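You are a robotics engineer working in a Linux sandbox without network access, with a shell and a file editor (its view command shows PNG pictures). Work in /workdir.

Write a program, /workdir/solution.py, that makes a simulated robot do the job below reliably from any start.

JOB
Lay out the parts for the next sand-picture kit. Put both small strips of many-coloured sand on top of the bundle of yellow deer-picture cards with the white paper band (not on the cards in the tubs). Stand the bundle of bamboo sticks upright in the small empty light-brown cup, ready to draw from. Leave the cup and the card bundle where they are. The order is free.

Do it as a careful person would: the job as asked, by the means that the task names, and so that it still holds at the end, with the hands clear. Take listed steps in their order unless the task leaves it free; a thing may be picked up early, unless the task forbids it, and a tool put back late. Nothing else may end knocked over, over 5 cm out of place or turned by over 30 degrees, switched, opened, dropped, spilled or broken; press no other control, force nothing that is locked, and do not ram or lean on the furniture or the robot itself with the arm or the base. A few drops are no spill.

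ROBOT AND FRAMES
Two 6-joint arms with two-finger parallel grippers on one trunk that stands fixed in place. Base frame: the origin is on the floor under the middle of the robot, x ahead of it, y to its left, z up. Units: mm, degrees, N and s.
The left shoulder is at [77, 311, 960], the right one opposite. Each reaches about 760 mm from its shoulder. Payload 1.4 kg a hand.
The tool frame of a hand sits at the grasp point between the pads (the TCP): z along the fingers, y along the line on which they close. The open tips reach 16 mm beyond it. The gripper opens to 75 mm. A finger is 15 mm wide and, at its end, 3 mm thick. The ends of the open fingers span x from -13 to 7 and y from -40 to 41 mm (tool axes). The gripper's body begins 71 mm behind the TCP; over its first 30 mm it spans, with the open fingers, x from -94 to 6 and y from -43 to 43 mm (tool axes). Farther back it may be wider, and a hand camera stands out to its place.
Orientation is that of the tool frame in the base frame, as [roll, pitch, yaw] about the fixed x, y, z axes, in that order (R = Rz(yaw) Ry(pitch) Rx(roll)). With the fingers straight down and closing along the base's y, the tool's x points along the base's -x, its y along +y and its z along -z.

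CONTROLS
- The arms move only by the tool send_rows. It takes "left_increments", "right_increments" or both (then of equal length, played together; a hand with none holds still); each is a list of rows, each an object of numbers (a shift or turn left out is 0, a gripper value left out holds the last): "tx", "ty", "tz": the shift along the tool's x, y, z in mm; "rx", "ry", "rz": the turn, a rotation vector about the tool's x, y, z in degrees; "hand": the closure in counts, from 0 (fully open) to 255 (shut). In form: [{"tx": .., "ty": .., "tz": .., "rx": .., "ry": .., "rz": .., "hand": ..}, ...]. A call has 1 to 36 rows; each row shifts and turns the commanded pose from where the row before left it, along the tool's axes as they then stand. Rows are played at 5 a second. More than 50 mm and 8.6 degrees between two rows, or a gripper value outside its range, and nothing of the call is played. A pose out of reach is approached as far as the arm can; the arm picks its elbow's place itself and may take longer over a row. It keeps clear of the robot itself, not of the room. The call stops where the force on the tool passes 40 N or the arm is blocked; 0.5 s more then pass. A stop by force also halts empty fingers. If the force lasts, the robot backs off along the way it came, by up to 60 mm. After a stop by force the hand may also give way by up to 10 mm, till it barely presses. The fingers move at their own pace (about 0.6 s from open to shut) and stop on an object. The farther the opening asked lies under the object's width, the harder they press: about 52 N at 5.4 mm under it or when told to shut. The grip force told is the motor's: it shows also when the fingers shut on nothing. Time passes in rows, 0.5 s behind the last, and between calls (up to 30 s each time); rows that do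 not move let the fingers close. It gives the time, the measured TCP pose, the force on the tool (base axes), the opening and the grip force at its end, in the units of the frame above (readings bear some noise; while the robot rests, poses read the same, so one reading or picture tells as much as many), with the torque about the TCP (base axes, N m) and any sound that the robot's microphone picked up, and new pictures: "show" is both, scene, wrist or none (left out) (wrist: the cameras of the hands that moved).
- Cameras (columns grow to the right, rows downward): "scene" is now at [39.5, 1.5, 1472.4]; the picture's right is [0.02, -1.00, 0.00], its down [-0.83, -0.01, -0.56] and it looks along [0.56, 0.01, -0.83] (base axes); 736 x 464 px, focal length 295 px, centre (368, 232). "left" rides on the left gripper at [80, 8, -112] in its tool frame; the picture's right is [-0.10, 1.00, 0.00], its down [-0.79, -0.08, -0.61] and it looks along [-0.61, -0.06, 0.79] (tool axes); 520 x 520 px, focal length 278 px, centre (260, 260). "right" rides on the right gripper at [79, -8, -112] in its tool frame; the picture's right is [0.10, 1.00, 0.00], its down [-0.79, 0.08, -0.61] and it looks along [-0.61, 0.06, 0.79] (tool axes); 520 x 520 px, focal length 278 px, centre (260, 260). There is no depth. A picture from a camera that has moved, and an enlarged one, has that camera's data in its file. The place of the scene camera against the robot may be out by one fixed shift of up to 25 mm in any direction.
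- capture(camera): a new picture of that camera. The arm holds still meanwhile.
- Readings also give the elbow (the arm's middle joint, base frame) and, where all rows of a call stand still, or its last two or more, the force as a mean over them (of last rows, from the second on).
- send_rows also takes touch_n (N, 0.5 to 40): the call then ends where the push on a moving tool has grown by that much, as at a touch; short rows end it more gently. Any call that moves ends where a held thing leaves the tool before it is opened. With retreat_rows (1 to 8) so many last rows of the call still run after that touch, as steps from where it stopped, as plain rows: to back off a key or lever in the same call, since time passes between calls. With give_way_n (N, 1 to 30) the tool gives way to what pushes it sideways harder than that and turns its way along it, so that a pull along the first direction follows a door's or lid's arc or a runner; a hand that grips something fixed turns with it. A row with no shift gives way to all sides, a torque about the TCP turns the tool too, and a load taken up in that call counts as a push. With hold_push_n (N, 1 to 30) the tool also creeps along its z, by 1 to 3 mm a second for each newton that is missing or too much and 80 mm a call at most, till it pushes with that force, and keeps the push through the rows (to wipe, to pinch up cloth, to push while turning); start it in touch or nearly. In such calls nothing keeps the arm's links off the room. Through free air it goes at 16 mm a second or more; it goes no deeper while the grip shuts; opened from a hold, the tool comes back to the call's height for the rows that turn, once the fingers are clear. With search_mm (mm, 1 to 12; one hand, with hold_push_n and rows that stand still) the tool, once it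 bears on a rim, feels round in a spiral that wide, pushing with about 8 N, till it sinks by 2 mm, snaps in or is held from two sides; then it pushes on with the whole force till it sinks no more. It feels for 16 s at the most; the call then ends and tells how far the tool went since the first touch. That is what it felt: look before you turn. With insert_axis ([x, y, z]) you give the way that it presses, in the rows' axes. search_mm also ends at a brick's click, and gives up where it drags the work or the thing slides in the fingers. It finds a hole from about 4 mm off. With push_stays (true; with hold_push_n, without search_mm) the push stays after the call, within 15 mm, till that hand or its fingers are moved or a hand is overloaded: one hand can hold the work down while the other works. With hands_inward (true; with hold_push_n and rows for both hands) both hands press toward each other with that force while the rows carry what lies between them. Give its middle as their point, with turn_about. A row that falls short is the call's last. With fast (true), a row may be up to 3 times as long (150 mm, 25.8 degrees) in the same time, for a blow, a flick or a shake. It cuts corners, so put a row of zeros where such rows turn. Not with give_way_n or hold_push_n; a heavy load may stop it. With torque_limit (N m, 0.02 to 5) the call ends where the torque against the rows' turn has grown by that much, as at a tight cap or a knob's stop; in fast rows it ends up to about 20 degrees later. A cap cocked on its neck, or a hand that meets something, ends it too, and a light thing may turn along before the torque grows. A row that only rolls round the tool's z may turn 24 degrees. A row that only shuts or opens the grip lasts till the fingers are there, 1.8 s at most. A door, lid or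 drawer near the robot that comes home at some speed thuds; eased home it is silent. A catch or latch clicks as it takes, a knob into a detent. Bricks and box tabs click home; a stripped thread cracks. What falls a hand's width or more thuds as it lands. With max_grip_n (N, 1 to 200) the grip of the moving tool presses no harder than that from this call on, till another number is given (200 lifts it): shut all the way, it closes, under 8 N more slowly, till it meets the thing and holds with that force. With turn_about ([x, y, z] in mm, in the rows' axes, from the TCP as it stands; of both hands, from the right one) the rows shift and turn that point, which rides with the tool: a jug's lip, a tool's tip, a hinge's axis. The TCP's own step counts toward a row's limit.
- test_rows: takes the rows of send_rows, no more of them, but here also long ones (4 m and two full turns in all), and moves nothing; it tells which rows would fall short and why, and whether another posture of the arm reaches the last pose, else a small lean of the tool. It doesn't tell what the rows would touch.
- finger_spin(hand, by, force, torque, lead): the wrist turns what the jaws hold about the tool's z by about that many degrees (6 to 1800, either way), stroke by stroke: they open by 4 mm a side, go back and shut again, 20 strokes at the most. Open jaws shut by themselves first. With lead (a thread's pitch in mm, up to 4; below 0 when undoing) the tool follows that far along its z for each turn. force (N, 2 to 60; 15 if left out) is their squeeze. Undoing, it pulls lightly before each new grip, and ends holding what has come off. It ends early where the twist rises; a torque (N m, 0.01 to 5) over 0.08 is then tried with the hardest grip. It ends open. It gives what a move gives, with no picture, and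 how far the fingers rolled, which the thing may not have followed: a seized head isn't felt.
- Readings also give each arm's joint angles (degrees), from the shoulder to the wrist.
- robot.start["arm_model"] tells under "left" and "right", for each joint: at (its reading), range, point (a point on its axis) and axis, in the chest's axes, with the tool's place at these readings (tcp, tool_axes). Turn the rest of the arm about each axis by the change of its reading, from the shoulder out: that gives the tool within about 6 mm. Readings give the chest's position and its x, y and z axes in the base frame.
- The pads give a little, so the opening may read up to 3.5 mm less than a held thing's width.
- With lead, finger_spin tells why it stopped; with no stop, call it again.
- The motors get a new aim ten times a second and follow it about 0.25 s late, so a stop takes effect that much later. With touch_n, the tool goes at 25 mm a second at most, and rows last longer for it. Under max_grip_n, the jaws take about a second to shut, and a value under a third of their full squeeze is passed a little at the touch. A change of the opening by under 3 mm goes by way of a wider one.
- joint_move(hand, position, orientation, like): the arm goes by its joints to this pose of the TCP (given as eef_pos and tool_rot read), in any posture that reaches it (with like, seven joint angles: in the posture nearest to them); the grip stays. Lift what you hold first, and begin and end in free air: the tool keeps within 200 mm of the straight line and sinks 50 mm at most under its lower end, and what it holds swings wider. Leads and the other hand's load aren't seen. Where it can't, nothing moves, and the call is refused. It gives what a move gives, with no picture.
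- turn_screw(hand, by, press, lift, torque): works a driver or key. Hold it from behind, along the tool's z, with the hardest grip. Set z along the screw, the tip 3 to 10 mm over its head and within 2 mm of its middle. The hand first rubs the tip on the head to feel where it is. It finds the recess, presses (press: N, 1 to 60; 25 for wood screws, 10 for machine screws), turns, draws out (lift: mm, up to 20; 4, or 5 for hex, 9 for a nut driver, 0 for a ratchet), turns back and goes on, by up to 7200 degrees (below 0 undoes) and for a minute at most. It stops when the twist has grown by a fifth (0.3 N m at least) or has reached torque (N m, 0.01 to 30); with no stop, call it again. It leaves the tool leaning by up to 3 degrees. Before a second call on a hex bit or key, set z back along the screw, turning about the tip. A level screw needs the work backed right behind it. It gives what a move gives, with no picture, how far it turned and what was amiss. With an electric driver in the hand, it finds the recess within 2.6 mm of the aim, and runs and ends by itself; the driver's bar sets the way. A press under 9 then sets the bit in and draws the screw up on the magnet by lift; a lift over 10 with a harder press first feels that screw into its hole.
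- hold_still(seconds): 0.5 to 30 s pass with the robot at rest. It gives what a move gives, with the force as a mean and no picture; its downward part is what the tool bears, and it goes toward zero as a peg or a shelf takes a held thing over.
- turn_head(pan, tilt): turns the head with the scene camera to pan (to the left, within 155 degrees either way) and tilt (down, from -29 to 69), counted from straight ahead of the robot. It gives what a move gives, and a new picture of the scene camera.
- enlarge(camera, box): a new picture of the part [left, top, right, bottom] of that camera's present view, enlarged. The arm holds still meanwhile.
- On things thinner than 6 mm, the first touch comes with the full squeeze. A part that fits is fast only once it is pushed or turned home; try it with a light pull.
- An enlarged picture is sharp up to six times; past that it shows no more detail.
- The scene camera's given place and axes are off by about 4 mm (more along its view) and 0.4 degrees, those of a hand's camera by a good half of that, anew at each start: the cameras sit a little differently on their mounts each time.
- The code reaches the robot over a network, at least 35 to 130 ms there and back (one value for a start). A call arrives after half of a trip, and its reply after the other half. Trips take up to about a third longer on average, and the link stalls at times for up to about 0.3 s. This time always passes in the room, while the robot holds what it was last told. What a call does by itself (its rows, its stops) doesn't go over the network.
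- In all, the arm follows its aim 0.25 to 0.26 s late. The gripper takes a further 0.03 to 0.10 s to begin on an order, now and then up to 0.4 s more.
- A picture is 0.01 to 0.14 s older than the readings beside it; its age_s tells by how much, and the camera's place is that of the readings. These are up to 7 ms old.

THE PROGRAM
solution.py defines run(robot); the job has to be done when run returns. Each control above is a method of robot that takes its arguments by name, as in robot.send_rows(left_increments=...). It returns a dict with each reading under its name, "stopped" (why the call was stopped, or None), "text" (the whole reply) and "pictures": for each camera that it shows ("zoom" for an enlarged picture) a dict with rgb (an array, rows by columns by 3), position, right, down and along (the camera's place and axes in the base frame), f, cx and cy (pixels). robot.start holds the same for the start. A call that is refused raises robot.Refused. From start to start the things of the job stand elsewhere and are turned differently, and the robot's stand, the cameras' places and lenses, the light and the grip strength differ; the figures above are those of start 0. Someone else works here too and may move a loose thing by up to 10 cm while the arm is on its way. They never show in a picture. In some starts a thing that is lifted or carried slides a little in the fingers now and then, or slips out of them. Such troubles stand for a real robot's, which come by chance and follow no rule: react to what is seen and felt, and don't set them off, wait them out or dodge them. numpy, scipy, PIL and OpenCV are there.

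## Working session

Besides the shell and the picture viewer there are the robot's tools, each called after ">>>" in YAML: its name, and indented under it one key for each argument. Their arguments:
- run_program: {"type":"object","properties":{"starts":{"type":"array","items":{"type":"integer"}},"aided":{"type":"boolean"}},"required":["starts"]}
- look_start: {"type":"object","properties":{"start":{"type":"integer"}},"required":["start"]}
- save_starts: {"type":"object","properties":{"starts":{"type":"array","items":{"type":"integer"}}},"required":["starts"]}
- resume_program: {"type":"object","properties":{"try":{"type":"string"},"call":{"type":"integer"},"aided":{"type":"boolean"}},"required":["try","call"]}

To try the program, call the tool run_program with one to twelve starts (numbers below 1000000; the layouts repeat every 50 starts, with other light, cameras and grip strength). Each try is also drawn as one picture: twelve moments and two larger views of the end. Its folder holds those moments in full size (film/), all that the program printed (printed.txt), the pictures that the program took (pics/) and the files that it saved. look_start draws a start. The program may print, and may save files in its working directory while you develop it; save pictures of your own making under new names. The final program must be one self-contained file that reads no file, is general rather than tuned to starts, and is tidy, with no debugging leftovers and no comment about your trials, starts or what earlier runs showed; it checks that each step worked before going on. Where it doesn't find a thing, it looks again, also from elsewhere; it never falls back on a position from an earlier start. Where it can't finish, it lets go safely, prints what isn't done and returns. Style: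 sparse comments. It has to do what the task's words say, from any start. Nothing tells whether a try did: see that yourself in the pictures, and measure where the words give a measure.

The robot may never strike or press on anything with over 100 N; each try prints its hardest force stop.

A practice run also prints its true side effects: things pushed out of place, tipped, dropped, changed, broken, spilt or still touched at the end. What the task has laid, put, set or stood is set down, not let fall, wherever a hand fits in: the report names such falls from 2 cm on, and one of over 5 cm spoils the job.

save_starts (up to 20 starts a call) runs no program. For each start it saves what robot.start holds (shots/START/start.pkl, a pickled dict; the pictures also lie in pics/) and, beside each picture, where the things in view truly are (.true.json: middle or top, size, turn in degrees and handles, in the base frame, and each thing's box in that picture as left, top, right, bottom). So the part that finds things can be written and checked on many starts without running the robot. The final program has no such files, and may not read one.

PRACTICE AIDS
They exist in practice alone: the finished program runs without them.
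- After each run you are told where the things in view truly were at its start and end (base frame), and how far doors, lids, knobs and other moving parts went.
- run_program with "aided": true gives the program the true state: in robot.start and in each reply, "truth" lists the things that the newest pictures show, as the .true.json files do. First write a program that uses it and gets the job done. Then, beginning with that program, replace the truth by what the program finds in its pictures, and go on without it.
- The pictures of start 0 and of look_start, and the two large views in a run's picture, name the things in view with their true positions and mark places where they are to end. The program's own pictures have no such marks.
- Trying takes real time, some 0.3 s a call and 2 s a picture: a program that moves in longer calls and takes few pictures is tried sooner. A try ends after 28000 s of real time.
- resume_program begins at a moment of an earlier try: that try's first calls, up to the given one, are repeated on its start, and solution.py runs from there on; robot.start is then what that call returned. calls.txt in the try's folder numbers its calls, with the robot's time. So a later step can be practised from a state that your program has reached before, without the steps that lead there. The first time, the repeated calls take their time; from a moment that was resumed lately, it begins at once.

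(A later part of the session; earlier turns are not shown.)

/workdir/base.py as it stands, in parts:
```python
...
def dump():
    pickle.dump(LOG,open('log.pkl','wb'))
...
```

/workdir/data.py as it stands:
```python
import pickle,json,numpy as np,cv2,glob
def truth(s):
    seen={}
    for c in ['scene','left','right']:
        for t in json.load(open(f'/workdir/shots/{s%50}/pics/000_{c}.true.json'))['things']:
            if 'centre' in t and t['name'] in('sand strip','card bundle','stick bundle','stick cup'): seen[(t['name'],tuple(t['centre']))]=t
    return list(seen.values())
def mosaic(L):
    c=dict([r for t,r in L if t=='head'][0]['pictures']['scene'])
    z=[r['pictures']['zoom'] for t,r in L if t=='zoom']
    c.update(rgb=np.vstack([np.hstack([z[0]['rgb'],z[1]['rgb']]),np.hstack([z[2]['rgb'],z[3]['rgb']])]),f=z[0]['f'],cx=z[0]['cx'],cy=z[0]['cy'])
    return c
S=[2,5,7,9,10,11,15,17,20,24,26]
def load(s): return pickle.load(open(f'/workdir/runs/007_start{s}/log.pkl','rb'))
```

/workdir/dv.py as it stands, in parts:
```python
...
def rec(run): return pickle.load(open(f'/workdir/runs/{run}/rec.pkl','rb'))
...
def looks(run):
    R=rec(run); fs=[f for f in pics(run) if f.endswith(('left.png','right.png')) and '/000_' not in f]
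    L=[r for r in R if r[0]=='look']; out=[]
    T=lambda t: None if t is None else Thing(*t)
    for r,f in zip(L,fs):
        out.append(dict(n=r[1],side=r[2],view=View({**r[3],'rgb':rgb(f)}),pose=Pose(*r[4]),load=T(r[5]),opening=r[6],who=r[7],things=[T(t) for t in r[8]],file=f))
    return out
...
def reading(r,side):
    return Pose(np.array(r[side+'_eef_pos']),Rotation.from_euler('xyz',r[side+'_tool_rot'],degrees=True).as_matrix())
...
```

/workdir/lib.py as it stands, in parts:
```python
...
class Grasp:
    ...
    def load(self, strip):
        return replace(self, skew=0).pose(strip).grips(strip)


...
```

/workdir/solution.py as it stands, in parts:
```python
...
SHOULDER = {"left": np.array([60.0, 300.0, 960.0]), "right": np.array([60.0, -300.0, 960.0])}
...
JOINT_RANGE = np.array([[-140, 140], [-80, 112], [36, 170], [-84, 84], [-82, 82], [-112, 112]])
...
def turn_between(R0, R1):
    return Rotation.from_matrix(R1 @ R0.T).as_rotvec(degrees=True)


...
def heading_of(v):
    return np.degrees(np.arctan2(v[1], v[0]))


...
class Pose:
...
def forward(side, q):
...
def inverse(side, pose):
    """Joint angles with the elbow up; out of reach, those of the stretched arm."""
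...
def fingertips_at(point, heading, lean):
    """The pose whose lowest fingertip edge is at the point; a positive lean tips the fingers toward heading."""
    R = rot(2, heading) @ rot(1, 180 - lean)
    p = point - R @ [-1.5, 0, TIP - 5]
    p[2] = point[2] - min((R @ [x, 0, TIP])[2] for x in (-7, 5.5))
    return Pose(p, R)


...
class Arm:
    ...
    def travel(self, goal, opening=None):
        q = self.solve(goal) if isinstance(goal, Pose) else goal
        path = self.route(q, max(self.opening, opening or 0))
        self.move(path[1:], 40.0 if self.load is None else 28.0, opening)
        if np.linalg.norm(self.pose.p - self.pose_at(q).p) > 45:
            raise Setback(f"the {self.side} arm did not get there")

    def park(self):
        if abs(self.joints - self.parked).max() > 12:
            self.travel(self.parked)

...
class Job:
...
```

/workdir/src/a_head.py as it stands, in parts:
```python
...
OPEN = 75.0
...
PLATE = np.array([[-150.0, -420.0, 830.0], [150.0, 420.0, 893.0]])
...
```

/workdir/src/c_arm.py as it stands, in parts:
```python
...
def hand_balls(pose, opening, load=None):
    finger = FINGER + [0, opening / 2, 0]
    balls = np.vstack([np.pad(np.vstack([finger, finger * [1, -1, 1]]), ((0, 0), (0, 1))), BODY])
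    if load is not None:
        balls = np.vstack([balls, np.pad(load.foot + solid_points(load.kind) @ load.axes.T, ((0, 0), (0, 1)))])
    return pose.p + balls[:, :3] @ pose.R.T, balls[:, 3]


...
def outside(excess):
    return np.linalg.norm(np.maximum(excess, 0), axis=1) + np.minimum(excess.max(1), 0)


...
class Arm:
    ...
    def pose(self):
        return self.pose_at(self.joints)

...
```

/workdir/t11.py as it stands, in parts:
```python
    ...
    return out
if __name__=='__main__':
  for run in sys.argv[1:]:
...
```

```bash
cd /workdir && python3 - <<'E'
from dv import *
for r in rec('013_start1'):
    if r[0]=='call' and r[1] in (85,87,88,91):
        print(r[1], r[3]); print(r[4]['text'][:1500]); print()
E
```

```text
85 {'left_increments': [{'tx': 11.671133605403714, 'ty': 2.6435060457873174, 'tz': 4.748974718264984, 'rx': -1.240212860208682, 'ry': -0.15014353993126145, 'rz': 3.2566962917776245}, {'tx': 26.684814689659365, 'ty': 1.4421662453877906, 'tz': 5.806986866573842, 'rx': -2.3226605933808617, 'ry': -0.035892132562202896, 'rz': 7.129107690647425}, {'tx': 25.68961765846979, 'ty': 0.947165036863454, 'tz': 5.683277862286932, 'rx': -2.308788960383098, 'ry': 0.005841979513287355, 'rz': 7.1337815124398265}, {'tx': 24.68464784003281, 'ty': 0.5314940902012502, 'tz': 5.590247498882074, 'rx': -2.2963312333947368, 'ry': 0.04637635653140113, 'rz': 7.137720202692863}, {'tx': 23.67605183687341, 'ty': 0.19421433002044272, 'tz': 5.52724996516727, 'rx': -2.2853581561811827, 'ry': 0.08595670521351582, 'rz': 7.140927946146662}, {'tx': 22.66976783644791, 'ty': -0.06604664237144471, 'tz': 5.493553923001499, 'rx': -2.275919699306363, 'ry': 0.12483192353920754, 'rz': 7.143408839912952}, {'tx': 21.670921241099794, 'ty': -0.2510976019214636, 'tz': 5.488197276377181, 'rx':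 -2.2679831770711365, 'ry': 0.1632477256638853, 'rz': 7.144972001987776}, {'tx': 20.685468108649378, 'ty': -0.36306073102530007, 'tz': 5.510396027966403, 'rx': -2.261602887586659, 'ry': 0.2014554791390279, 'rz': 7.145765082903566}, {'tx': 19.71956733826598, 'ty': -0.40440225327394946, 'tz': 5.559459548805261, 'rx': -2.256879869841454, 'ry': 0.23971721978327137, 'rz': 7.146152450740695}, {'tx': 18.777122753748575, 'ty': -0.377992263917056, 'tz': 5.634117870721676, 'rx': -2.2536822373258913, 'ry': 0.27827432967474297, 'rz': 7.145827506371491}, {'tx': 17.862689231103253, 'ty': -0.28693213298103165, 'tz': 5.733272267981755, 'rx': -2.2519563899162542, 'ry': 0.31737073258585136, 'rz': 7.144793979148324}, {'tx': 8.592950693351128, 'ty': -0.38353855248336516, 'tz': 2.9233403833752534, 'rx': -1.1257419650352958, 'ry': 0.1736031028690915, 'rz': 3.5722421013776366}]}
clock: 128.1
left_eef_pos: [185.3, 274.9, 836.7]
left_tool_rot: [-178.5, -18.0, -163.6]
left_ft_force: [3.0, 0.9, -0.9]
left_wrist_torque: [0.01, 0.06, 0.04]
left_opening: 51.3
left_grip_force: 9.8
left_joint angles: [-1.5, 6.4, 0.0, 139.9, 50.8, 83.9, 14.2]
left_elbow: [110.8, 301.4, 1221.9]
left hand out of reach, approached as far as the arm can: row 12 (row 12: the arm would meet the robot's body; short by 5.0 mm and 2.0 degrees)
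right_eef_pos: [40.0, -515.1, 1036.4]
right_tool_rot: [-180.0, 10.7, 85.2]
right_ft_force: [0.9, -1.4, 0.2]
right_wrist_torque: [-0.01, 0.04, -0.02]
right_opening: 74.6
right_grip_force: 0.0
right_joint angles: [-95.3, -10.9, 0.0, 100.5, 79.6, 90.0, -0.4]
right_elbow: [63.9, -270.1, 1218.1]
left joints allow a turn about the tool's z of: [0.0, 0.0]
chest position: [-0.1, 0.1, 960.0]
chest axes: [[1.0, 0.0, 0.0], [0.0, 1.0, 0.0], [0.0, 0.0, 1.0]]
head pan, tilt: [0.0, 62.0]

87 {'left_increments': [{'tx': 0.7633591653924164, 'ty': -0.18841355448777394, 'tz': 3.5515106593955004, 'rx': 0.6063155902817009, 'ry': 1.5286899483741745, 'rz': -1.1997921993650293}, {'tx': -0.6484632316090071, 'ty': -1.144630816484771, 'tz': 8.190791462770875, 'rx': 0.014349323820049808, 'ry': 0.5191093804215189, 'rz': 0.6577404472308906}, {'tx': -0.3525158018222681, 'ty': -1.0096828859180342, 'tz': 8.226536396981059, 'rx': 0.011742699331964316, 'ry': 0.5222089696817601, 'rz': 0.6560617654331196}, {'tx': -0.07560431256299185, 'ty': -0.45370838195630986, 'tz': 4.122472739921892, 'rx': 0.004894740377751193, 'ry': 0.26225681160634, 'rz': 0.3273569166548318}]}
clock: 130.3
left_eef_pos: [185.5, 274.7, 831.3]
left_tool_rot: [-178.4, -18.7, -163.3]
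left_ft_force: [0.2, -0.9, 2.8]
left_wrist_torque: [0.05, 0.06, -0.01]
left_opening: 51.3
left_grip_force: 10.3
left_joint angles: [-1.7, 8.0, 0.0, 140.0, 49.6, 83.7, 14.3]
left_elbow: [115.8, 303.4, 1223.6]
left hand out of reach, approached as far as the arm can: row 2 (row 2: the arm would meet the robot's body; short by 5.0 mm and 1.0 degrees)
right_eef_pos: [40.0, -515.1, 1036.4]
right_tool_rot: [-180.0, 10.7, 85.2]
right_ft_force: [0.0, -0.8, -0.7]
right_wrist_torque: [0.01, 0.03, -0.04]
right_opening: 74.6
right_grip_force: 0.1
right_joint angles: [-95.3, -10.9, 0.0, 100.5, 79.6, 90.0, -0.4]
right_elbow: [63.9, -270.1, 1218.1]
left joints allow a turn about the tool's z of: [0.0, 0.0]
chest position: [-0.1, 0.1, 960.0]
chest axes: [[1.0, 0.0, 0.0], [0.0, 1.0, 0.0], [0.0, 0.0, 1.0]]
head pan, tilt: [0.0, 62.0]

88 {'left_increments': [{'tx': -0.1429498999155869, 'ty': 0.5940112846579317, 'tz': -3.7076794978946013, 'rx': 0.03361560196559425, 'ry': -0.15678317955416432, 'rz': -0.4521593161795667}, {'tx': -0.08989376632576741, 'ty': 1.268918454724514, 'tz': -7.406709038150115, 'rx': 0.06522943940607956, 'ry': -0.3104595989661534, 'rz': -0.9021939254131169}, {'tx': 0.04028423152671777, 'ty': -0.6996888999537355, 'tz': 4.204316630858759, 'rx': -0.04727425163248807, 'ry': 0.17300824290718753, 'rz': 0.5098207996618263}, {'tx': 0.2761331454581078, 'ty': -1.16206781320969, 'tz': 7.419749837913341, 'rx': -0.08034335271198888, 'ry': 0.30941278359397617, 'rz': 0.9019916909150648}, {'tx': 0.22156096721106544, 'ty': -0.5431656242477256, 'tz': 3.7115431534930092, 'rx': -0.041201925502619856, 'ry': 0.15622361646742752, 'rz': 0.45207401903395084}]}
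clock: 131.9
left_eef_pos: [185.2, 275.3, 833.2]
left_tool_rot: [-178.3, -19.0, -162.8]
left_ft_force: [0.5, -0.4, 1.6]
left_wrist_torque: [0.04, 0.05, -0.03]
left_opening: 51.3
left_grip_force: 10.0
left_joint angles: [-2.1, 7.9, 0.0, 139.8, 50.3, 83.5, 14.3]
left_elbow: [115.9, 299.1, 1223.9]
left hand out of reach, approached as far as the arm can: row 5 (row 5: the arm would meet the robot's body; short by 3.0 mm and 0.0 degrees)
right_eef_pos: [40.0, -515.1, 1036.4]
right_tool_rot: [-180.0, 10.7, 85.2]
right_ft_force: [-0.6, 0.1, 0.4]
right_wrist_torque: [0.06, 0.04, 0.0]
right_opening: 74.6
right_grip_force: 0.0
right_joint angles: [-95.3, -10.9, 0.0, 100.5, 79.6, 90.0, -0.4]
right_elbow: [63.9, -270.1, 1218.1]
left joints allow a turn about the tool's z of: [0.0, 0.0]
chest position: [-0.1, 0.1, 960.0]
chest axes: [[1.0, 0.0, 0.0], [0.0, 1.0, 0.0], [0.0, 0.0, 1.0]]
head pan, tilt: [0.0, 62.0]

91 {'left_increments': [{'tx': 0.06448420976924019, 'ty': 0.6897732891606968, 'tz': -4.407600986157968, 'rx': 0.10088701505727381, 'ry': -0.09539239037313854, 'rz': -0.6160761198839616}, {'tx': 0.4018412131422037, 'ty': 1.478995520066749, 'tz': -8.790582451504344, 'rx': 0.19929319554166772, 'ry': -0.18710144269377138, 'rz': -1.225138101313264}, {'tx': -0.2431727834686634, 'ty': -0.8388475379734968, 'tz': 4.977159661998177, 'rx': -0.11288567131554302, 'ry': 0.10524122034725376, 'rz': 0.6975633343481111}, {'tx': -0.14899999464395122, 'ty': -1.3757243486966488, 'tz': 8.81545334724842, 'rx': -0.20172429920999974, 'ry': 0.18975993366302002, 'rz': 1.2368719914964152}, {'tx': 0.047652283754316356, 'ty': -0.6424032948001215, 'tz': 4.414844885052037, 'rx': -0.10210753897359807, 'ry': 0.0967585824392674, 'rz': 0.6220144761755}]}
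clock: 136.7
left_eef_pos: [185.3, 275.5, 836.0]
left_tool_rot: [-178.4, -18.9, -162.6]
left_ft_force: [0.4, 0.2, 0.8]
left_wrist_torque: [-0.02, 0.08, -0.05]
left_opening: 51.3
left_grip_force: 10.2
left_joint angles: [-2.2, 7.4, 0.0, 139.5, 51.0, 83.6, 14.5]
left_elbow: [117.7, 300.1, 1222.4]
left hand out of reach, approached as far as the arm can: row 5 (row 5: the arm would meet the robot's body; short by 4.0 mm and 1.0 degrees)
right_eef_pos: [40.0, -515.1, 1036.5]
right_tool_rot: [-180.0, 10.7, 85.2]
right_ft_force: [-0.3, -0.1, -0.6]
right_wrist_torque: [0.02, 0.02, -0.01]
right_opening: 74.6
right_grip_force: 0.1
right_joint angles: [-95.3, -10.9, 0.0, 100.5, 79.6, 90.0, -0.4]
right_elbow: [63.9, -270.1, 1218.1]
left joints allow a turn about the tool's z of: [0.0, 0.0]
chest position: [-0.1, 0.1, 960.0]
chest axes: [[1.0, 0.0, 0.0], [0.0, 1.0, 0.0], [0.0, 0.0, 1.0]]
head pan, tilt: [0.0, 62.0]
```

View /workdir/runs/013_start1/film.png

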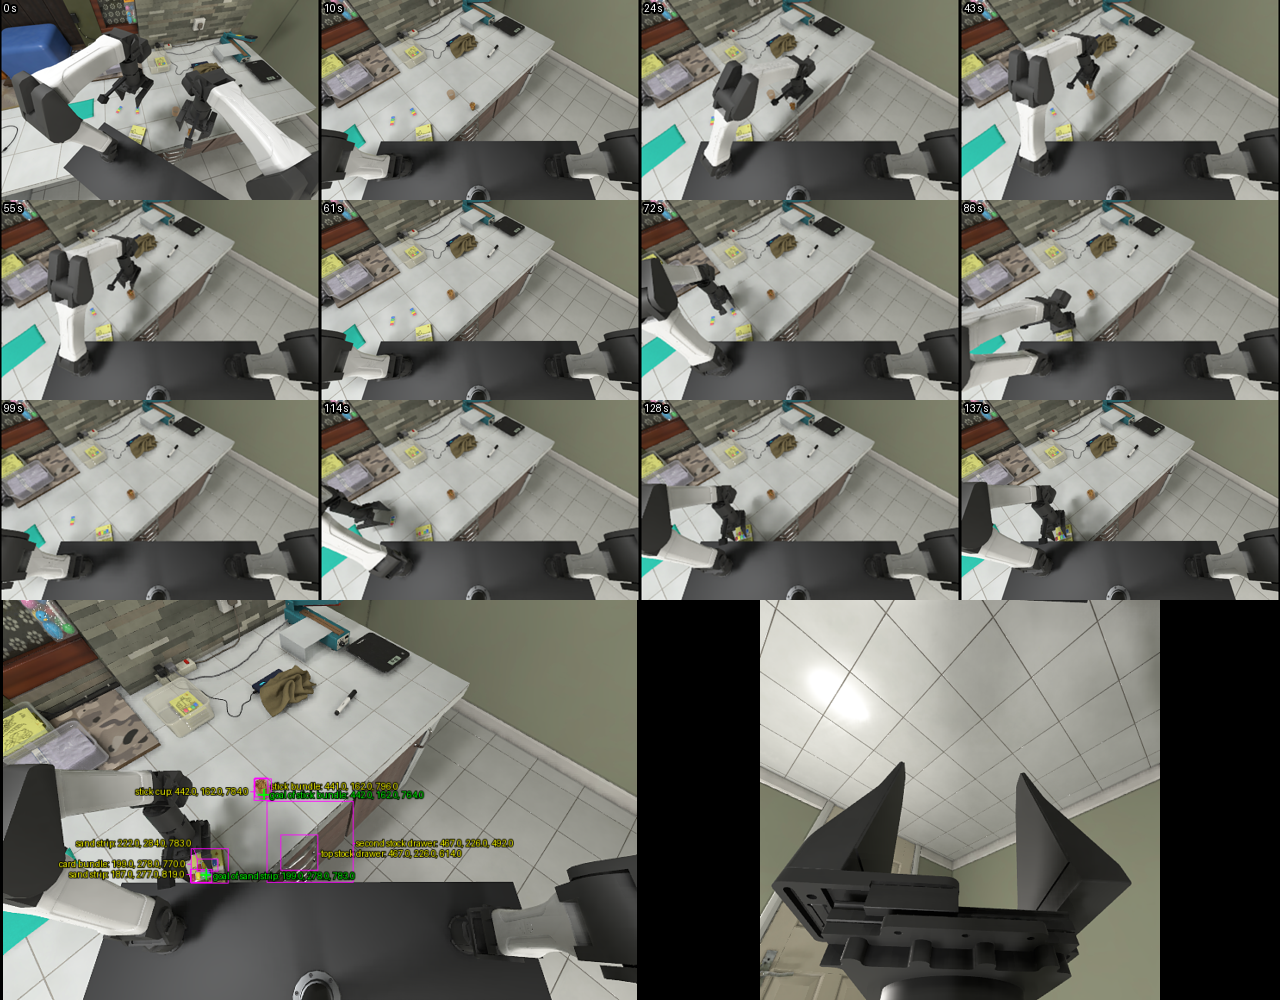

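```bash
cd /workdir && cat build.py && cat > probe_body.py <<'E'

import pickle
def run(robot):
    job = Job(robot); link = job.link
    rng = np.random.default_rng(1)
    out = []
    for arm in job.arms: arm.park()
    for arm, sign in zip(job.arms, (1, -1)):
        q0 = inverse(arm.side, fingertips_at(np.array([380., sign*250, 900]), 0, 0))
        arm.travel(q0)
        q0 = arm.joints + arm.lead
        n = 0
        while n < 260:
            p = np.array([rng.uniform(120, 200), sign*rng.uniform(-150, 560), rng.choice([760, 780, 810, rng.uniform(760, 900)])])
            lean = rng.uniform(-28, 46); h = heading_of(p - SHOULDER[arm.side]) + rng.uniform(-110, 110)
            goal = fingertips_at(p, h, lean)
            d = np.array([1., 0, 0])
            poses = [Pose(goal.p + d * s, goal.R) for s in np.arange(140, -1, -5.)]
            qs = [inverse(arm.side, P) for P in poses]
            ok = [((q > JOINT_RANGE[:, 0]) & (q < JOINT_RANGE[:, 1])).all() for q in qs]
            k = ok.index(False) if False in ok else len(ok)
            if k < 12: continue
            poses, qs = poses[:k], qs[:k]
            path = [forward(arm.side, q0 + (qs[0] - q0) * t) for t in np.linspace(0, 1, 7)][:-1] + poses
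            rows = [dict(zip(("tx", "ty", "tz", "rx", "ry", "rz"), map(float, [*((b.p - a.p) @ a.R), *(turn_between(a.R, b.R) @ a.R)]))) for a, b in zip(path, path[1:])]
            try:
                r = robot.test_rows(**{arm.side + "_increments": rows})
            except robot.Refused as e:
                print(e); n += 1; continue
            n += 1
            out.append((arm.side, [(P.p, P.R) for P in path[1:]], r["text"]))
            if n < 3: print(r["text"][:600])
        arm.park()
    pickle.dump(out, open("body.pkl", "wb"))
E
python3 build.py final && cat probe_body.py >> solution.py
```

```text
import sys
parts=['a_head','b_see','c_arm','d_plan','e_job']
src='\n\n\n'.join(open(f'/workdir/src/{p}.py').read().strip('\n') for p in parts)+'\n'
open('/workdir/lib.py','w').write(src)
if 'final' not in sys.argv: src+=open('/workdir/src/z_dev.py').read()
open('/workdir/solution.py','w').write(src)
compile(src,'solution.py','exec'); print(len(src.splitlines()),'lines')
1164 lines
```

>>> run_program:
  starts: [0]
  aided: true

```text
start 0: the program ran to its end; ended at 91 s after 526 calls; force stops 0; side effects: none; picture: runs/014_start0/film.png
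truly, at the start (base frame, mm): sand strip middle [635.0, 292.0, 763.0], turned -120.0 degrees; card bundle middle [438.0, 96.0, 770.0], turned -102.0 degrees; sand strip middle [612.0, 49.0, 763.0], turned -66.0 degrees; stick bundle middle [409.0, -224.0, 792.0], turned 177.0 degrees; stick cup top [535.0, -171.0, 764.0], turned -93.0 degrees; stick cup middle [535.0, -171.0, 784.0], turned -93.0 degrees
truly, at the end (base frame, mm): sand strip middle [635.0, 292.0, 763.0], turned -120.0 degrees; card bundle middle [438.0, 96.0, 770.0], turned -102.0 degrees; sand strip middle [612.0, 49.0, 763.0], turned -66.0 degrees; stick bundle middle [409.0, -224.0, 792.0], turned 177.0 degrees; stick cup top [535.0, -171.0, 764.0], turned -93.0 degrees
truly, parts that move: top stock drawer slides from 0 (shut) to 475 (open) mm: 0 at the start, 0 to 0 on the way, 0 at the end
every row is in reach
every row is in reach
right hand would fall short: row 17, 18, 19, 20, 21, 22, 23, 24, 25, 26, 27, 28, 29, 30, 31, 32, 33, 34 (row 17: the arm would meet the robot's body; short by 6.0 mm and 0.0 degrees; no clear posture reaches the last pose from here)
right hand would fall short: row 29, 30, 31, 32, 33, 34 (row 29: the arm would meet the robot's body; short by 5.0 mm and 0.0 degrees; no clear posture reaches the last pose from here)
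```

```bash
cd /workdir && cat > t12.py <<'E'
from dv import *
import re,collections
D=pickle.load(open('runs/014_start0/body.pkl','rb'))
rows=[]
print(collections.Counter(re.sub(r'[\d.]+','',t.split('(')[-1])[:60] for _,_,t in D))
for side,path,t in D:
    m=re.search(r'\(row (\d+): the arm would meet the robot',t)
    P=[Pose(*p) for p in path]
    if m:
        k=int(m.group(1))-1
        if k<7: continue
        rows.append((side,P[k-1],P[k],1))
    elif 'every row' in t: rows.append((side,P[-1],None,0))
print(len(rows),sum(r[3] for r in rows))
def parts(side,pose):
    pts,rad=hand_balls(pose,OPEN)
    plate=outside(abs(pts-PLATE.mean(0))-(PLATE[1]-PLATE[0])/2)-rad
    sh=np.min([np.maximum(np.hypot(*(pts-s)[:,:2].T)-60,abs(pts[:,2]-970)-80) for s in SHOULDER.values()],0)-rad
    return plate.min(),sh.min(),((pts[plate.argmin()]-pose.p)@pose.R),pts[plate.argmin()],((pts[sh.argmin()]-pose.p)@pose.R),pts[sh.argmin()]
if __name__=='__main__':
  hit=sorted([(min(parts(r[0],r[1])[0]-10,parts(r[0],r[1])[1]),i) for i,r in enumerate(rows) if r[3]])
  print('last ok clearance at hits',np.percentile([h[0] for h in hit],[0,5,25,50,75,90,95,100]))
  for c,i in hit[::-1][:45]:
    r=rows[i]; a=parts(r[0],r[1]); q=inverse(r[0],r[1])
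    print(r[0][0],'%.0f'%c,'plate %.0f sh %.0f'%a[:2],a[2].round(),a[3].round(),'|',a[4].round(),a[5].round(),'q',q.round())
E
python3 t12.py
```

```text
Counter({"row : the arm would meet the robot's body; short by  mm and ": 415, 'every row is in reach': 105})
482 377
last ok clearance at hits [-50.9 -36.5 -16.9  -6.3   0.2   3.3   5.2  13.2]
r 13 plate 23 sh 87 [ -44.   -0. -166.] [ 213. -474.  914.] | [  6. -64. -48.] [ 193. -363.  824.] q [-49.  22. 142.  26. -21.  64.]
r 13 plate 23 sh 76 [ -5. -64. -58.] [ 160. -438.  820.] | [ -44.    0. -166.] [ 231. -399.  924.] q [-30.   9. 159.  -8.  41.  61.]
r 12 plate 22 sh 175 [ -44.    0. -166.] [228.   0. 924.] | [  87.    8. -120.] [ 257. -136.  917.] q [ 61.  37. 111.  44.  11. -43.]
r 12 plate 22 sh 100 [ -44.   -0. -166.] [228. 156. 923.] | [ -44.   -0. -166.] [228. 156. 923.] q [ 70.  67.  53.  75.   8. -28.]
r 10 plate 20 sh 149 [  50.   -8. -118.] [157.  58. 924.] | [  87.    8. -120.] [123.  78. 935.] q [ 61.  43.  92.  50. -13.  66.]
l 9 plate 19 sh 93 [ -44.    0. -166.] [191. 480. 931.] | [ -5. -64. -48.] [175. 401. 816.] q [ 54.  16. 144.  30.  39. 105.]
r 9 plate 19 sh 41 [  50.    8. -118.] [ 155. -175.  924.] | [  87.   -8. -120.] [ 120. -193.  935.] q [ 31.  15. 140.  38.  -7.  28.]
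r 7 plate 17 sh 104 [-39. -64. -58.] [ 162. -433.  845.] | [ -5. -65. -58.] [ 183. -409.  833.] q [-41.  11. 144.  25.  20.  90.]
r 7 plate 17 sh 67 [ -44.    0. -166.] [ 227. -176.  911.] | [ -5.  64. -58.] [ 184. -269.  828.] q [ 37.  19. 148.  23.  22. -66.]
r 7 plate 17 sh 107 [  6. -64. -58.] [ 162. -432.  831.] | [  6. -64. -58.] [ 162. -432.  831.] q [-50.  10. 145.  19.  14.  67.]
r 7 plate 17 sh 97 [ -5. -64. -48.] [ 165. -428.  838.] | [ -44.   -0. -166.] [ 241. -424.  955.] q [-34.   7. 147.  22.  37.  83.]
r 6 plate 16 sh 124 [-96.  64. -58.] [166. 150. 858.] | [-96.  64. -58.] [166. 150. 858.] q [ 67.  47.  79.  57.   2. -24.]
r 6 plate 16 sh 83 [  6.  64. -37.] [ 166. -117.  854.] | [  87.   -8. -120.] [ 186. -194.  964.] q [ 42.  31. 117.  59.  -1.   1.]
l 6 plate 16 sh 103 [ -5.  65. -58.] [163. 430. 834.] | [  6.  64. -58.] [169. 421. 832.] q [ 50.  11. 144.  21. -13. -74.]
l 6 plate 16 sh 156 [  6. -43.   4.] [165. -93. 825.] | [  6. -64. -37.] [ 173. -115.  865.] q [-61.  42.  87.  60.  11. -53.]
r 6 plate 16 sh 15 [  6.  63. -37.] [ 166. -157.  839.] | [  87.   -8. -120.] [ 142. -247.  938.] q [ 30.  15. 138.  40.  -1.   5.]
r 6 plate 16 sh 189 [  6.  64. -37.] [166.  41. 865.] | [  87.   -8. -120.] [164. -50. 966.] q [58. 41. 90. 64. -6. 21.]
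l 5 plate 15 sh 69 [ 6. 42.  4.] [165. 204. 825.] | [  6.  63. -37.] [167. 229. 864.] q [-23.  10. 138.  44.  14. -47.]
r 5 plate 15 sh 129 [  6.  65. -58.] [165. -31. 826.] | [  87.    8. -120.] [ 199. -141.  846.] q [ 56.  20. 134.   1.  -9. -19.]
r 5 plate 15 sh 30 [  87.   -8. -120.] [ 159. -351.  929.] | [  87.   -8. -120.] [ 159. -351.  929.] q [-37.  18. 136.  39.  -2.  11.]
l 5 plate 15 sh 83 [-62.  64. -48.] [164. 427. 850.] | [  6.  65. -58.] [186. 368. 822.] q [ 21.   9. 150.  21. -33. -89.]
l 5 plate 15 sh 185 [  6.  64. -37.] [165.  41. 865.] | [  87.   -8. -120.] [152. -49. 966.] q [-53.  27. 112.  43.  15. -82.]
r 5 plate 15 sh 13 [ 6. 41. 16.] [ 165. -277.  855.] | [  87.    8. -120.] [ 155. -312. 1012.] q [  2.   9. 132.  63.   4.  -9.]
r 5 plate 15 sh 175 [-96.  64. -58.] [165. -13. 847.] | [  6.  63. -37.] [ 198. -110.  864.] q [ 60.  31. 108.  55.  15. -46.]
r 5 plate 15 sh 62 [-51. -64. -58.] [ 165. -416.  845.] | [  6. -64. -48.] [ 166. -359.  841.] q [-36.   7. 147.  29.  -5.  56.]
r 5 plate 15 sh 104 [  6.  65. -58.] [ 160. -431.  835.] | [ -5.  64. -58.] [ 168. -423.  834.] q [-37.  14. 143.  24.   4. -78.]
r 5 plate 15 sh 104 [-62.  65. -48.] [ 155. -434.  838.] | [-62.  64. -58.] [ 153. -435.  848.] q [ -66.   12.  142.   28.  -13. -101.]
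l 5 plate 15 sh 124 [  2. -40. -62.] [ 175. -128.  888.] | [  6. -64. -48.] [ 169. -152.  875.] q [-66.  41.  85.  56.   4. -65.]
r 4 plate 14 sh 46 [  6.  64. -58.] [ 164. -300.  827.] | [ -44.    0. -166.] [ 228. -310.  946.] q [ -3.  -1. 159.  20. -24. -83.]
r 4 plate 14 sh 159 [  6.  65. -58.] [164.  45. 831.] | [-96.  64. -48.] [185. 120. 897.] q [ 62.  24. 134. -23.  -9.  -9.]
r 4 plate 14 sh 132 [  6.  64. -48.] [164. -77. 845.] | [  87.    8. -120.] [ 209. -146.  936.] q [ 58.  34. 110.  51.   6. -21.]
l 4 plate 14 sh 85 [  6. -42.   4.] [164. 419. 826.] | [  6. -64. -37.] [172. 392. 863.] q [ 26.  19. 131.  48. -19.  45.]
r 4 plate 14 sh 79 [  6.  64. -48.] [ 164. -152.  845.] | [  87.    8. -120.] [ 207. -236.  922.] q [ 48.  16. 134.  34.   2. -33.]
r 4 plate 14 sh 72 [  2. -40. -62.] [174.  91. 888.] | [  87.    8. -120.] [103. 153. 952.] q [68. 48. 73. 60. -4. 78.]
r 4 plate 14 sh 45 [  6. -64. -58.] [ 164. -278.  847.] | [-17. -65. -58.] [ 165. -298.  856.] q [  9.  -4. 155.  33.  25.  97.]
l 4 plate 14 sh 65 [-39.  64. -58.] [164. 415. 850.] | [  6.  64. -48.] [164. 369. 845.] q [ 38.   8. 145.  31.   5. -52.]
l 3 plate 13 sh 80 [  6. -64. -37.] [163.  79. 865.] | [  87.    8. -120.] [155. 169. 966.] q [-46.  22. 120.  53.   3. -12.]
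r 3 plate 13 sh 72 [  6. -63. -37.] [ 163. -218.  835.] | [  6. -63. -37.] [ 163. -218.  835.] q [ 29.  13. 141.  34. -10.  50.]
r 3 plate 13 sh 57 [-73. -64. -48.] [ 163. -422.  861.] | [ -44.    0. -166.] [ 237. -325.  925.] q [ -8.   8. 158.  12.  44.  86.]
r 3 plate 13 sh 107 [  6.  64. -37.] [163. -49. 835.] | [  87.   -8. -120.] [ 160. -139.  937.] q [ 50.  31. 115.  50.  -4.  14.]
l 3 plate 13 sh 55 [  6.  64. -58.] [163. 330. 833.] | [ -5.  64. -58.] [167. 341. 835.] q [ 13.   0. 157.  18.  -8. -58.]
l 3 plate 13 sh 50 [  87.   -8. -120.] [170. 436. 917.] | [  6. -64. -48.] [164. 338. 844.] q [  8.   0. 152.  28.  -1.  67.]
r 3 plate 13 sh 58 [  87.   -8. -120.] [ 179. -368.  810.] | [  87.   -8. -120.] [ 179. -368.  810.] q [-39.   8. 163. -29.  15.  19.]
r 3 plate 13 sh 44 [  6.  65. -48.] [ 163. -294.  845.] | [  6.  64. -58.] [ 163. -292.  855.] q [ 20.   4. 151.  30.   9. -60.]
r 3 plate 13 sh 96 [  87.    8. -120.] [ 169. -157.  922.] | [  87.   -8. -120.] [ 180. -168.  922.] q [ 47.  37. 115.  51.  -2.   4.]
```

```bash
cd /workdir && cat > t13.py <<'E'
from t12 import *
P=reading([r for r in rec('013_start1') if r[0]=='call' and r[1]==87][0][4],'left'); print(parts('left',P))
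print('hits with plate far')
for r in rows:
    a=parts(r[0],r[1])
    if r[3] and a[1]<a[0]+15: print(r[0][0],'plate %.0f sh %.0f'%a[:2],a[2].round(),a[3].round(),'|',a[4].round(),a[5].round(),'q',inverse(r[0],r[1]).round())
print('most negative')
for r in sorted(rows,key=lambda r:parts(r[0],r[1])[0])[:25]:
    a=parts(r[0],r[1]); print(r[0][0],r[3],'plate %.0f sh %.0f'%a[:2],a[2].round(),a[3].round(),'|',a[4].round(),a[5].round(),'q',inverse(r[0],r[1]).round())
E
python3 t13.py
```

```text
Counter({"row : the arm would meet the robot's body; short by  mm and ": 415, 'every row is in reach': 105})
482 377
(np.float64(16.37538404149945), np.float64(2.5308088797782915), array([ 6. , 42.5,  4. ]), array([166.3, 313.2, 828.3]), array([  87.,    8., -120.]), array([140.1, 272.9, 972.6]))
hits with plate far
l plate -17 sh -29 [  87.   -8. -120.] [112. 308. 898.] | [  87.   -8. -120.] [112. 308. 898.] q [ -6.  -9. 158.  20.   2.  10.]
l plate -6 sh -26 [  6. -48. -13.] [144. 284. 885.] | [ -44.   -0. -166.] [ 142.  349. 1040.] q [ 31. -46. 157.  57.  32.  68.]
l plate 13 sh -17 [  6. -41.  16.] [163. 264. 876.] | [  87.   -8. -120.] [ 125.  297. 1030.] q [  1.  -4. 135.  66.  -0.   2.]
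l plate 19 sh -24 [  6. -54. -24.] [165. 189. 905.] | [  87.   -8. -120.] [118. 306. 950.] q [-24. -38. 153.  38.  11.  20.]
l plate -19 sh -27 [  87.   -8. -120.] [116. 291. 896.] | [  87.    8. -120.] [114. 307. 896.] q [  3.   5. 154.  21.  -0.  -2.]
l plate 3 sh -25 [  6. -38.  16.] [124. 192. 896.] | [  87.   -8. -120.] [108. 329. 979.] q [-34. -48. 149.  56.  16.  34.]
l plate -0 sh -0 [  87.   -8. -120.] [133. 264. 915.] | [  87.   -8. -120.] [133. 264. 915.] q [-31.   4. 147.  28.   0.   7.]
l plate -16 sh -31 [  87.   -8. -120.] [110. 296. 899.] | [  87.   -8. -120.] [110. 296. 899.] q [-15. -26. 162.  20.   4.   9.]
l plate 13 sh 28 [  6.  54. -24.] [159. 429. 851.] | [  87.    8. -120.] [161. 343. 954.] q [ 41.   6. 137.  41.   2. -18.]
l plate 8 sh -14 [  2.  40. -62.] [168. 419. 888.] | [  87.   -8. -120.] [ 90. 362. 947.] q [ 28.  -8. 150.  39.  -0.  21.]
l plate -27 sh -20 [  87.   -8. -120.] [122. 297. 888.] | [  87.   -8. -120.] [122. 297. 888.] q [-22. -10. 160.  15.   4.  14.]
l plate -18 sh -12 [  87.   -8. -120.] [130. 306. 897.] | [  87.   -8. -120.] [130. 306. 897.] q [-24. -24. 161.  20.  10.  23.]
l plate -3 sh -16 [  87.   -8. -120.] [122. 277. 912.] | [  87.   -8. -120.] [122. 277. 912.] q [-19.  14. 147.  31.  -1.   3.]
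l plate 7 sh 17 [  87.   -8. -120.] [142. 237. 922.] | [  87.    8. -120.] [146. 252. 922.] q [-23.  26. 137.  40.   3.  -7.]
l plate 2 sh -10 [  6.  38. -24.] [149. 422. 887.] | [  87.   -8. -120.] [ 41. 370. 945.] q [ 45. -40. 156.  47.  15.  40.]
l plate 23 sh -7 [  87.   -8. -120.] [135. 297. 938.] | [  87.   -8. -120.] [135. 297. 938.] q [ -6.  15. 143.  40.  -2.   5.]
l plate 21 sh -2 [  6. -55. -24.] [170. 205. 822.] | [  87.    8. -120.] [135. 273. 940.] q [-15.  16. 141.  42.   2.  -6.]
l plate -9 sh -1 [  6. -65. -48.] [139. 197. 884.] | [  87.   -8. -120.] [140. 316. 910.] q [-26. -30. 159.  28.  16.  33.]
l plate 3 sh -19 [ 6. 45. -4.] [153. 357. 891.] | [  87.    8. -120.] [ 118.  275. 1007.] q [ 20. -20. 142.  57.  -0. -23.]
l plate -4 sh -6 [  6.  48. -13.] [143. 389. 889.] | [  87.    8. -120.] [128. 267. 956.] q [ 25. -36. 152.  46. -14. -37.]
l plate 11 sh -8 [  2. -40. -62.] [171. 166. 883.] | [  87.    8. -120.] [ 91. 233. 927.] q [-34. -11. 152.  31.  -3. -22.]
l plate -3 sh 8 [  87.   -8. -120.] [147. 277. 912.] | [  87.   -8. -120.] [147. 277. 912.] q [-29.  17. 143.  32.  -2.  12.]
l plate 5 sh 2 [  6.  65. -48.] [155. 371. 875.] | [  87.    8. -120.] [141. 278. 953.] q [ 20.  -3. 147.  41.   2. -24.]
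l plate 8 sh 4 [  6.  64. -37.] [158. 367. 834.] | [  87.    8. -120.] [145. 291. 938.] q [ 17.  14. 143.  39.   5. -17.]
r plate -4 sh -7 [  87.   -8. -120.] [ 116. -250.  911.] | [  87.   -8. -120.] [ 116. -250.  911.] q [ 24.  14. 147.  30.  -2.  13.]
r plate 1 sh 6 [  2.  -0. -62.] [ 161. -418.  888.] | [  87.    8. -120.] [  84. -384.  949.] q [-42.  -3. 146.  39.   1. -24.]
r plate 18 sh 2 [  87.   -8. -120.] [ 144. -310.  933.] | [  87.   -8. -120.] [ 144. -310.  933.] q [-24.  -7. 147.  31.   2.  15.]
r plate -13 sh 1 [  87.   -8. -120.] [ 146. -249.  902.] | [ -44.    0. -166.] [ 182. -319. 1017.] q [ -9. -38. 161.  37.  31.  54.]
r plate -10 sh 3 [  6. -42.  10.] [ 139. -286.  883.] | [  6. -63. -37.] [ 123. -304.  928.] q [-20. -18. 144.  63. -10.  48.]
r plate 12 sh 22 [  6.  63. -37.] [ 162. -159.  835.] | [  87.    8. -120.] [ 145. -241.  932.] q [ 34.  16. 137.  39.   1.  -3.]
r plate 15 sh -3 [  87.   -8. -120.] [ 120. -248.  930.] | [  87.   -8. -120.] [ 120. -248.  930.] q [ 14.   7. 147.  35.  -3.  18.]
r plate 4 sh 16 [  50.   -8. -118.] [ 160. -233.  906.] | [  87.   -8. -120.] [ 126. -227.  919.] q [ 16.  19. 144.  34.  -8.  24.]
r plate -7 sh 5 [-33. -48. -13.] [ 136. -334.  886.] | [-39. -64. -58.] [ 112. -339.  927.] q [-53. -26. 152.  59. -16.  75.]
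r plate -1 sh -18 [  87.   -8. -120.] [ 124. -305.  914.] | [  87.   -8. -120.] [ 124. -305.  914.] q [-14. -12. 154.  24.   2.   9.]
r plate 15 sh 13 [ 6. 41. 16.] [ 165. -277.  855.] | [  87.    8. -120.] [ 155. -312. 1012.] q [  2.   9. 132.  63.   4.  -9.]
r plate 12 sh 24 [  6. -64. -37.] [ 162. -363.  834.] | [  87.   -8. -120.] [ 165. -293.  942.] q [-19.  20. 138.  43.  -8.  19.]
r plate 6 sh -24 [  6.  65. -58.] [ 156. -232.  879.] | [  87.    8. -120.] [ 110. -330.  921.] q [ 10. -20. 157.  31.  -5. -23.]
r plate 16 sh 15 [  6.  63. -37.] [ 166. -157.  839.] | [  87.   -8. -120.] [ 142. -247.  938.] q [ 30.  15. 138.  40.  -1.   5.]
r plate 7 sh 12 [  6. -63. -37.] [ 157. -356.  864.] | [  87.   -8. -120.] [ 148. -267.  956.] q [-17.  -1. 146.  42.  -3.  28.]
r plate 26 sh -1 [  6. -49. -13.] [ 169. -435.  903.] | [  87.   -8. -120.] [ 139. -318.  973.] q [-35. -25. 144.  41.   8.  20.]
r plate -9 sh -21 [  87.   -8. -120.] [ 105. -259.  906.] | [  87.   -8. -120.] [ 105. -259.  906.] q [ 12.  -8. 157.  24.   3.  18.]
r plate -27 sh -20 [  87.   -8. -120.] [ 119. -335.  888.] | [  87.    8. -120.] [ 110. -322.  888.] q [ 10. -37. 166.  21. -14. -22.]
r plate 4 sh -7 [  2.  -0. -62.] [ 140. -434.  887.] | [  87.   -8. -120.] [ 124. -339.  923.] q [-62. -15. 154.  29.   5.  23.]
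r plate 21 sh -5 [  87.   -8. -120.] [ 124. -257.  936.] | [  87.   -8. -120.] [ 124. -257.  936.] q [ -3. -12. 151.  34.   3.  25.]
r plate 18 sh 0 [  6.  64. -37.] [ 168. -279.  864.] | [  87.    8. -120.] [ 123. -353.  960.] q [ -5.  -0. 146.  43.   4. -23.]
r plate -29 sh -17 [  87.   -8. -120.] [ 117. -332.  886.] | [  87.   -8. -120.] [ 117. -332.  886.] q [-28.   3. 155.  16.   0.   3.]
r plate 15 sh 30 [  87.   -8. -120.] [ 159. -351.  929.] | [  87.   -8. -120.] [ 159. -351.  929.] q [-37.  18. 136.  39.  -2.  11.]
most negative
l 1 plate -41 sh 191 [  87.   -8. -120.] [ 97.  16. 874.] | [  87.    8. -120.] [103.  31. 874.] q [-65.  30. 116.  25.  -9. -43.]
l 1 plate -41 sh 161 [  87.   -8. -120.] [120.  57. 874.] | [  87.    8. -120.] [131.  68. 874.] q [-68.  15. 130.   2. -12. -18.]
l 1 plate -40 sh -7 [  87.   -8. -120.] [116. 349. 875.] | [  87.   -8. -120.] [116. 349. 875.] q [ 28. -25. 165.   6.  10.  14.]
r 1 plate -40 sh 13 [  87.    8. -120.] [  93. -389.  875.] | [  87.    8. -120.] [  93. -389.  875.] q [-38. -26. 164.  14. -23. -37.]
l 1 plate -39 sh 140 [  87.   -8. -120.] [106.  25. 876.] | [  6.  64. -58.] [162. 128. 832.] q [-55.  17. 135.  25. -12. -78.]
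l 1 plate -38 sh -9 [  87.   -8. -120.] [123. 316. 877.] | [  87.   -8. -120.] [123. 316. 877.] q [ 19.  -5. 159.  10.   0.   1.]
r 1 plate -36 sh -11 [  87.   -8. -120.] [ 116. -363.  879.] | [  87.    8. -120.] [ 110. -348.  879.] q [ -5.  -4. 161.  13.  -5. -25.]
r 1 plate -36 sh 25 [  87.    8. -120.] [  71. -406.  874.] | [  87.    8. -120.] [  71. -406.  874.] q [-47. -11. 161.  13. -15. -40.]
r 1 plate -33 sh 15 [  87.   -8. -120.] [  94. -399.  882.] | [  87.    8. -120.] [ 104. -387.  882.] q [-52.  -3. 154.  10.  -5. -13.]
r 0 plate -33 sh 33 [  87.    8. -120.] [ 104. -409.  880.] | [  87.   -8. -120.] [  88. -411.  880.] q [-75. -11. 156.   2.   3.   4.]
r 1 plate -33 sh 68 [  87.   -8. -120.] [ 118. -132.  882.] | [  6. -64. -58.] [ 167. -230.  843.] q [ 35.   1. 152.  22.  13.  67.]
r 0 plate -31 sh 128 [ 6. 38. 16.] [116.  52. 862.] | [-96. -38. -48.] [154. 137. 969.] q [ 71.  15. 113.  31. -23. -45.]
r 1 plate -31 sh 117 [  87.   -8. -120.] [  83. -102.  884.] | [  87.   -8. -120.] [  83. -102.  884.] q [ 60.   8. 140.  19.  16.  49.]
l 1 plate -31 sh 26 [  87.   -8. -120.] [118. 203. 884.] | [  87.    8. -120.] [128. 216. 884.] q [-46.   1. 150.  11.  -3.  -9.]
l 1 plate -29 sh 114 [  87.   -8. -120.] [143. 122. 874.] | [  87.    8. -120.] [157. 130. 874.] q [-62.   2. 145.  -9.  -1.  -1.]
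r 1 plate -29 sh -17 [  87.   -8. -120.] [ 117. -332.  886.] | [  87.   -8. -120.] [ 117. -332.  886.] q [-28.   3. 155.  16.   0.   3.]
r 1 plate -28 sh 21 [  87.    8. -120.] [ 136. -230.  887.] | [  87.    8. -120.] [ 136. -230.  887.] q [ 48. -23. 160.   4.  -9. -11.]
l 0 plate -28 sh 57 [ -7. -37.  16.] [ 88. -14. 865.] | [ -44.    0. -166.] [  69. -121. 1020.] q [-89.  43.  75.  81. -11.  30.]
l 1 plate -27 sh -20 [  87.   -8. -120.] [122. 297. 888.] | [  87.   -8. -120.] [122. 297. 888.] q [-22. -10. 160.  15.   4.  14.]
r 1 plate -27 sh 85 [-96.  64. -48.] [ 123. -167.  865.] | [-73.  64. -48.] [ 142. -180.  867.] q [ 51.  -1. 145.  36.   6. -94.]
r 1 plate -27 sh 162 [  87.   -8. -120.] [ 62.  37. 888.] | [ -44.   -0. -166.] [154.  32. 993.] q [ 74.  24. 112.  40.  29.  81.]
r 1 plate -27 sh -20 [  87.   -8. -120.] [ 119. -335.  888.] | [  87.    8. -120.] [ 110. -322.  888.] q [ 10. -37. 166.  21. -14. -22.]
l 1 plate -26 sh 47 [  87.   -8. -120.] [ 91. 160. 889.] | [  87.    8. -120.] [ 96. 176. 889.] q [-49.   3. 148.  17.  -7. -32.]
l 1 plate -26 sh 130 [  87.   -8. -120.] [ 76. -72. 889.] | [  6. -64. -58.] [ 162. -140.  851.] q [-71.  36.  99.  38. -14. -63.]
r 0 plate -26 sh 65 [  87.   -8. -120.] [130. -86. 889.] | [-28. -64. -48.] [ 163. -229.  904.] q [ 53.  -2. 141.  54.  36. 111.]
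```

```bash
cd /workdir && cat t10.py && python3 - <<'E'
from dv import *
L=looks('013_start1'); 
ims=[L[i]['view'].rgb for i in (10,11,15,16)]
cv2.imwrite('v/m.png',np.hstack(ims)[:,:,::-1])
E
grep -c "find_cards None" runs/013*/log.txt runs/010*/log.txt; grep -c "find_cup None" runs/013*/log.txt
```

```text
import time,sys
exec(''.join(open('src/'+f).read() for f in('a_head.py','b_see.py','c_arm.py','d_plan.py')))
from data import truth
np.set_printoptions(precision=1,suppress=True,linewidth=200)
def scene_of(s):
    sc=Scene()
    for t in truth(s):
        x=[*t['centre'][:2],t['yaw']]
        if t['name']=='card bundle': sc.cards=standing('cards',x)
        elif t['name']=='stick cup': sc.cup=standing('cup',x[:2])
        elif t['name']=='stick bundle': sc.sticks=standing('sticks',x[:2])
        else: sc.strips.append(standing('strip',x))
    return sc
if __name__=='__main__':
  for s in range(30):
    sc=scene_of(s); arms=[Arm(None,h,sc) for h in('left','right')]; t0=time.time(); txt=[]
    c,arm,h,l=plan_sticks(arms,sc.sticks,sc.cup.foot+4*UP); txt.append(f'sticks {c:.1f} {arm and arm.side[0]} {l}')
    for i in(0,1):
        st=sc.strips[i]; slots=free_slots(sc,st,i==0); c,arm,g=plan_strip(arms,st,slots)
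        if arm is None: txt.append('NONE'); continue
        cc,goal=best_lay(arm,g.load(st),g.width,slots,[st]); sc.strips[i]=goal
        txt.append(f'{c:.1f} {arm.side[0]} w{g.width:.0f} lean{g.lean} sl{g.slide} sk{g.skew} sp{g.spare} at {sc.cards.local(goal.foot)[:2].round()} {wrap(goal.heading-sc.cards.heading,180):.0f}')
    print(s,' | '.join(txt),f'{time.time()-t0:.1f}s')
runs/013_start0/log.txt:0
runs/013_start1/log.txt:1
runs/013_start10/log.txt:0
runs/013_start11/log.txt:0
runs/013_start12/log.txt:0
runs/013_start13/log.txt:0
runs/013_start14/log.txt:0
runs/013_start15/log.txt:0
runs/013_start8/log.txt:0
runs/013_start9/log.txt:0
runs/010_start0/log.txt:0
runs/010_start2/log.txt:0
runs/010_start3/log.txt:0
runs/010_start4/log.txt:0
runs/010_start6/log.txt:0
runs/010_start7/log.txt:0
runs/013_start0/log.txt:0
runs/013_start1/log.txt:0
runs/013_start10/log.txt:0
runs/013_start11/log.txt:0
runs/013_start12/log.txt:0
runs/013_start13/log.txt:0
runs/013_start14/log.txt:0
runs/013_start15/log.txt:0
runs/013_start8/log.txt:0
runs/013_start9/log.txt:0
```

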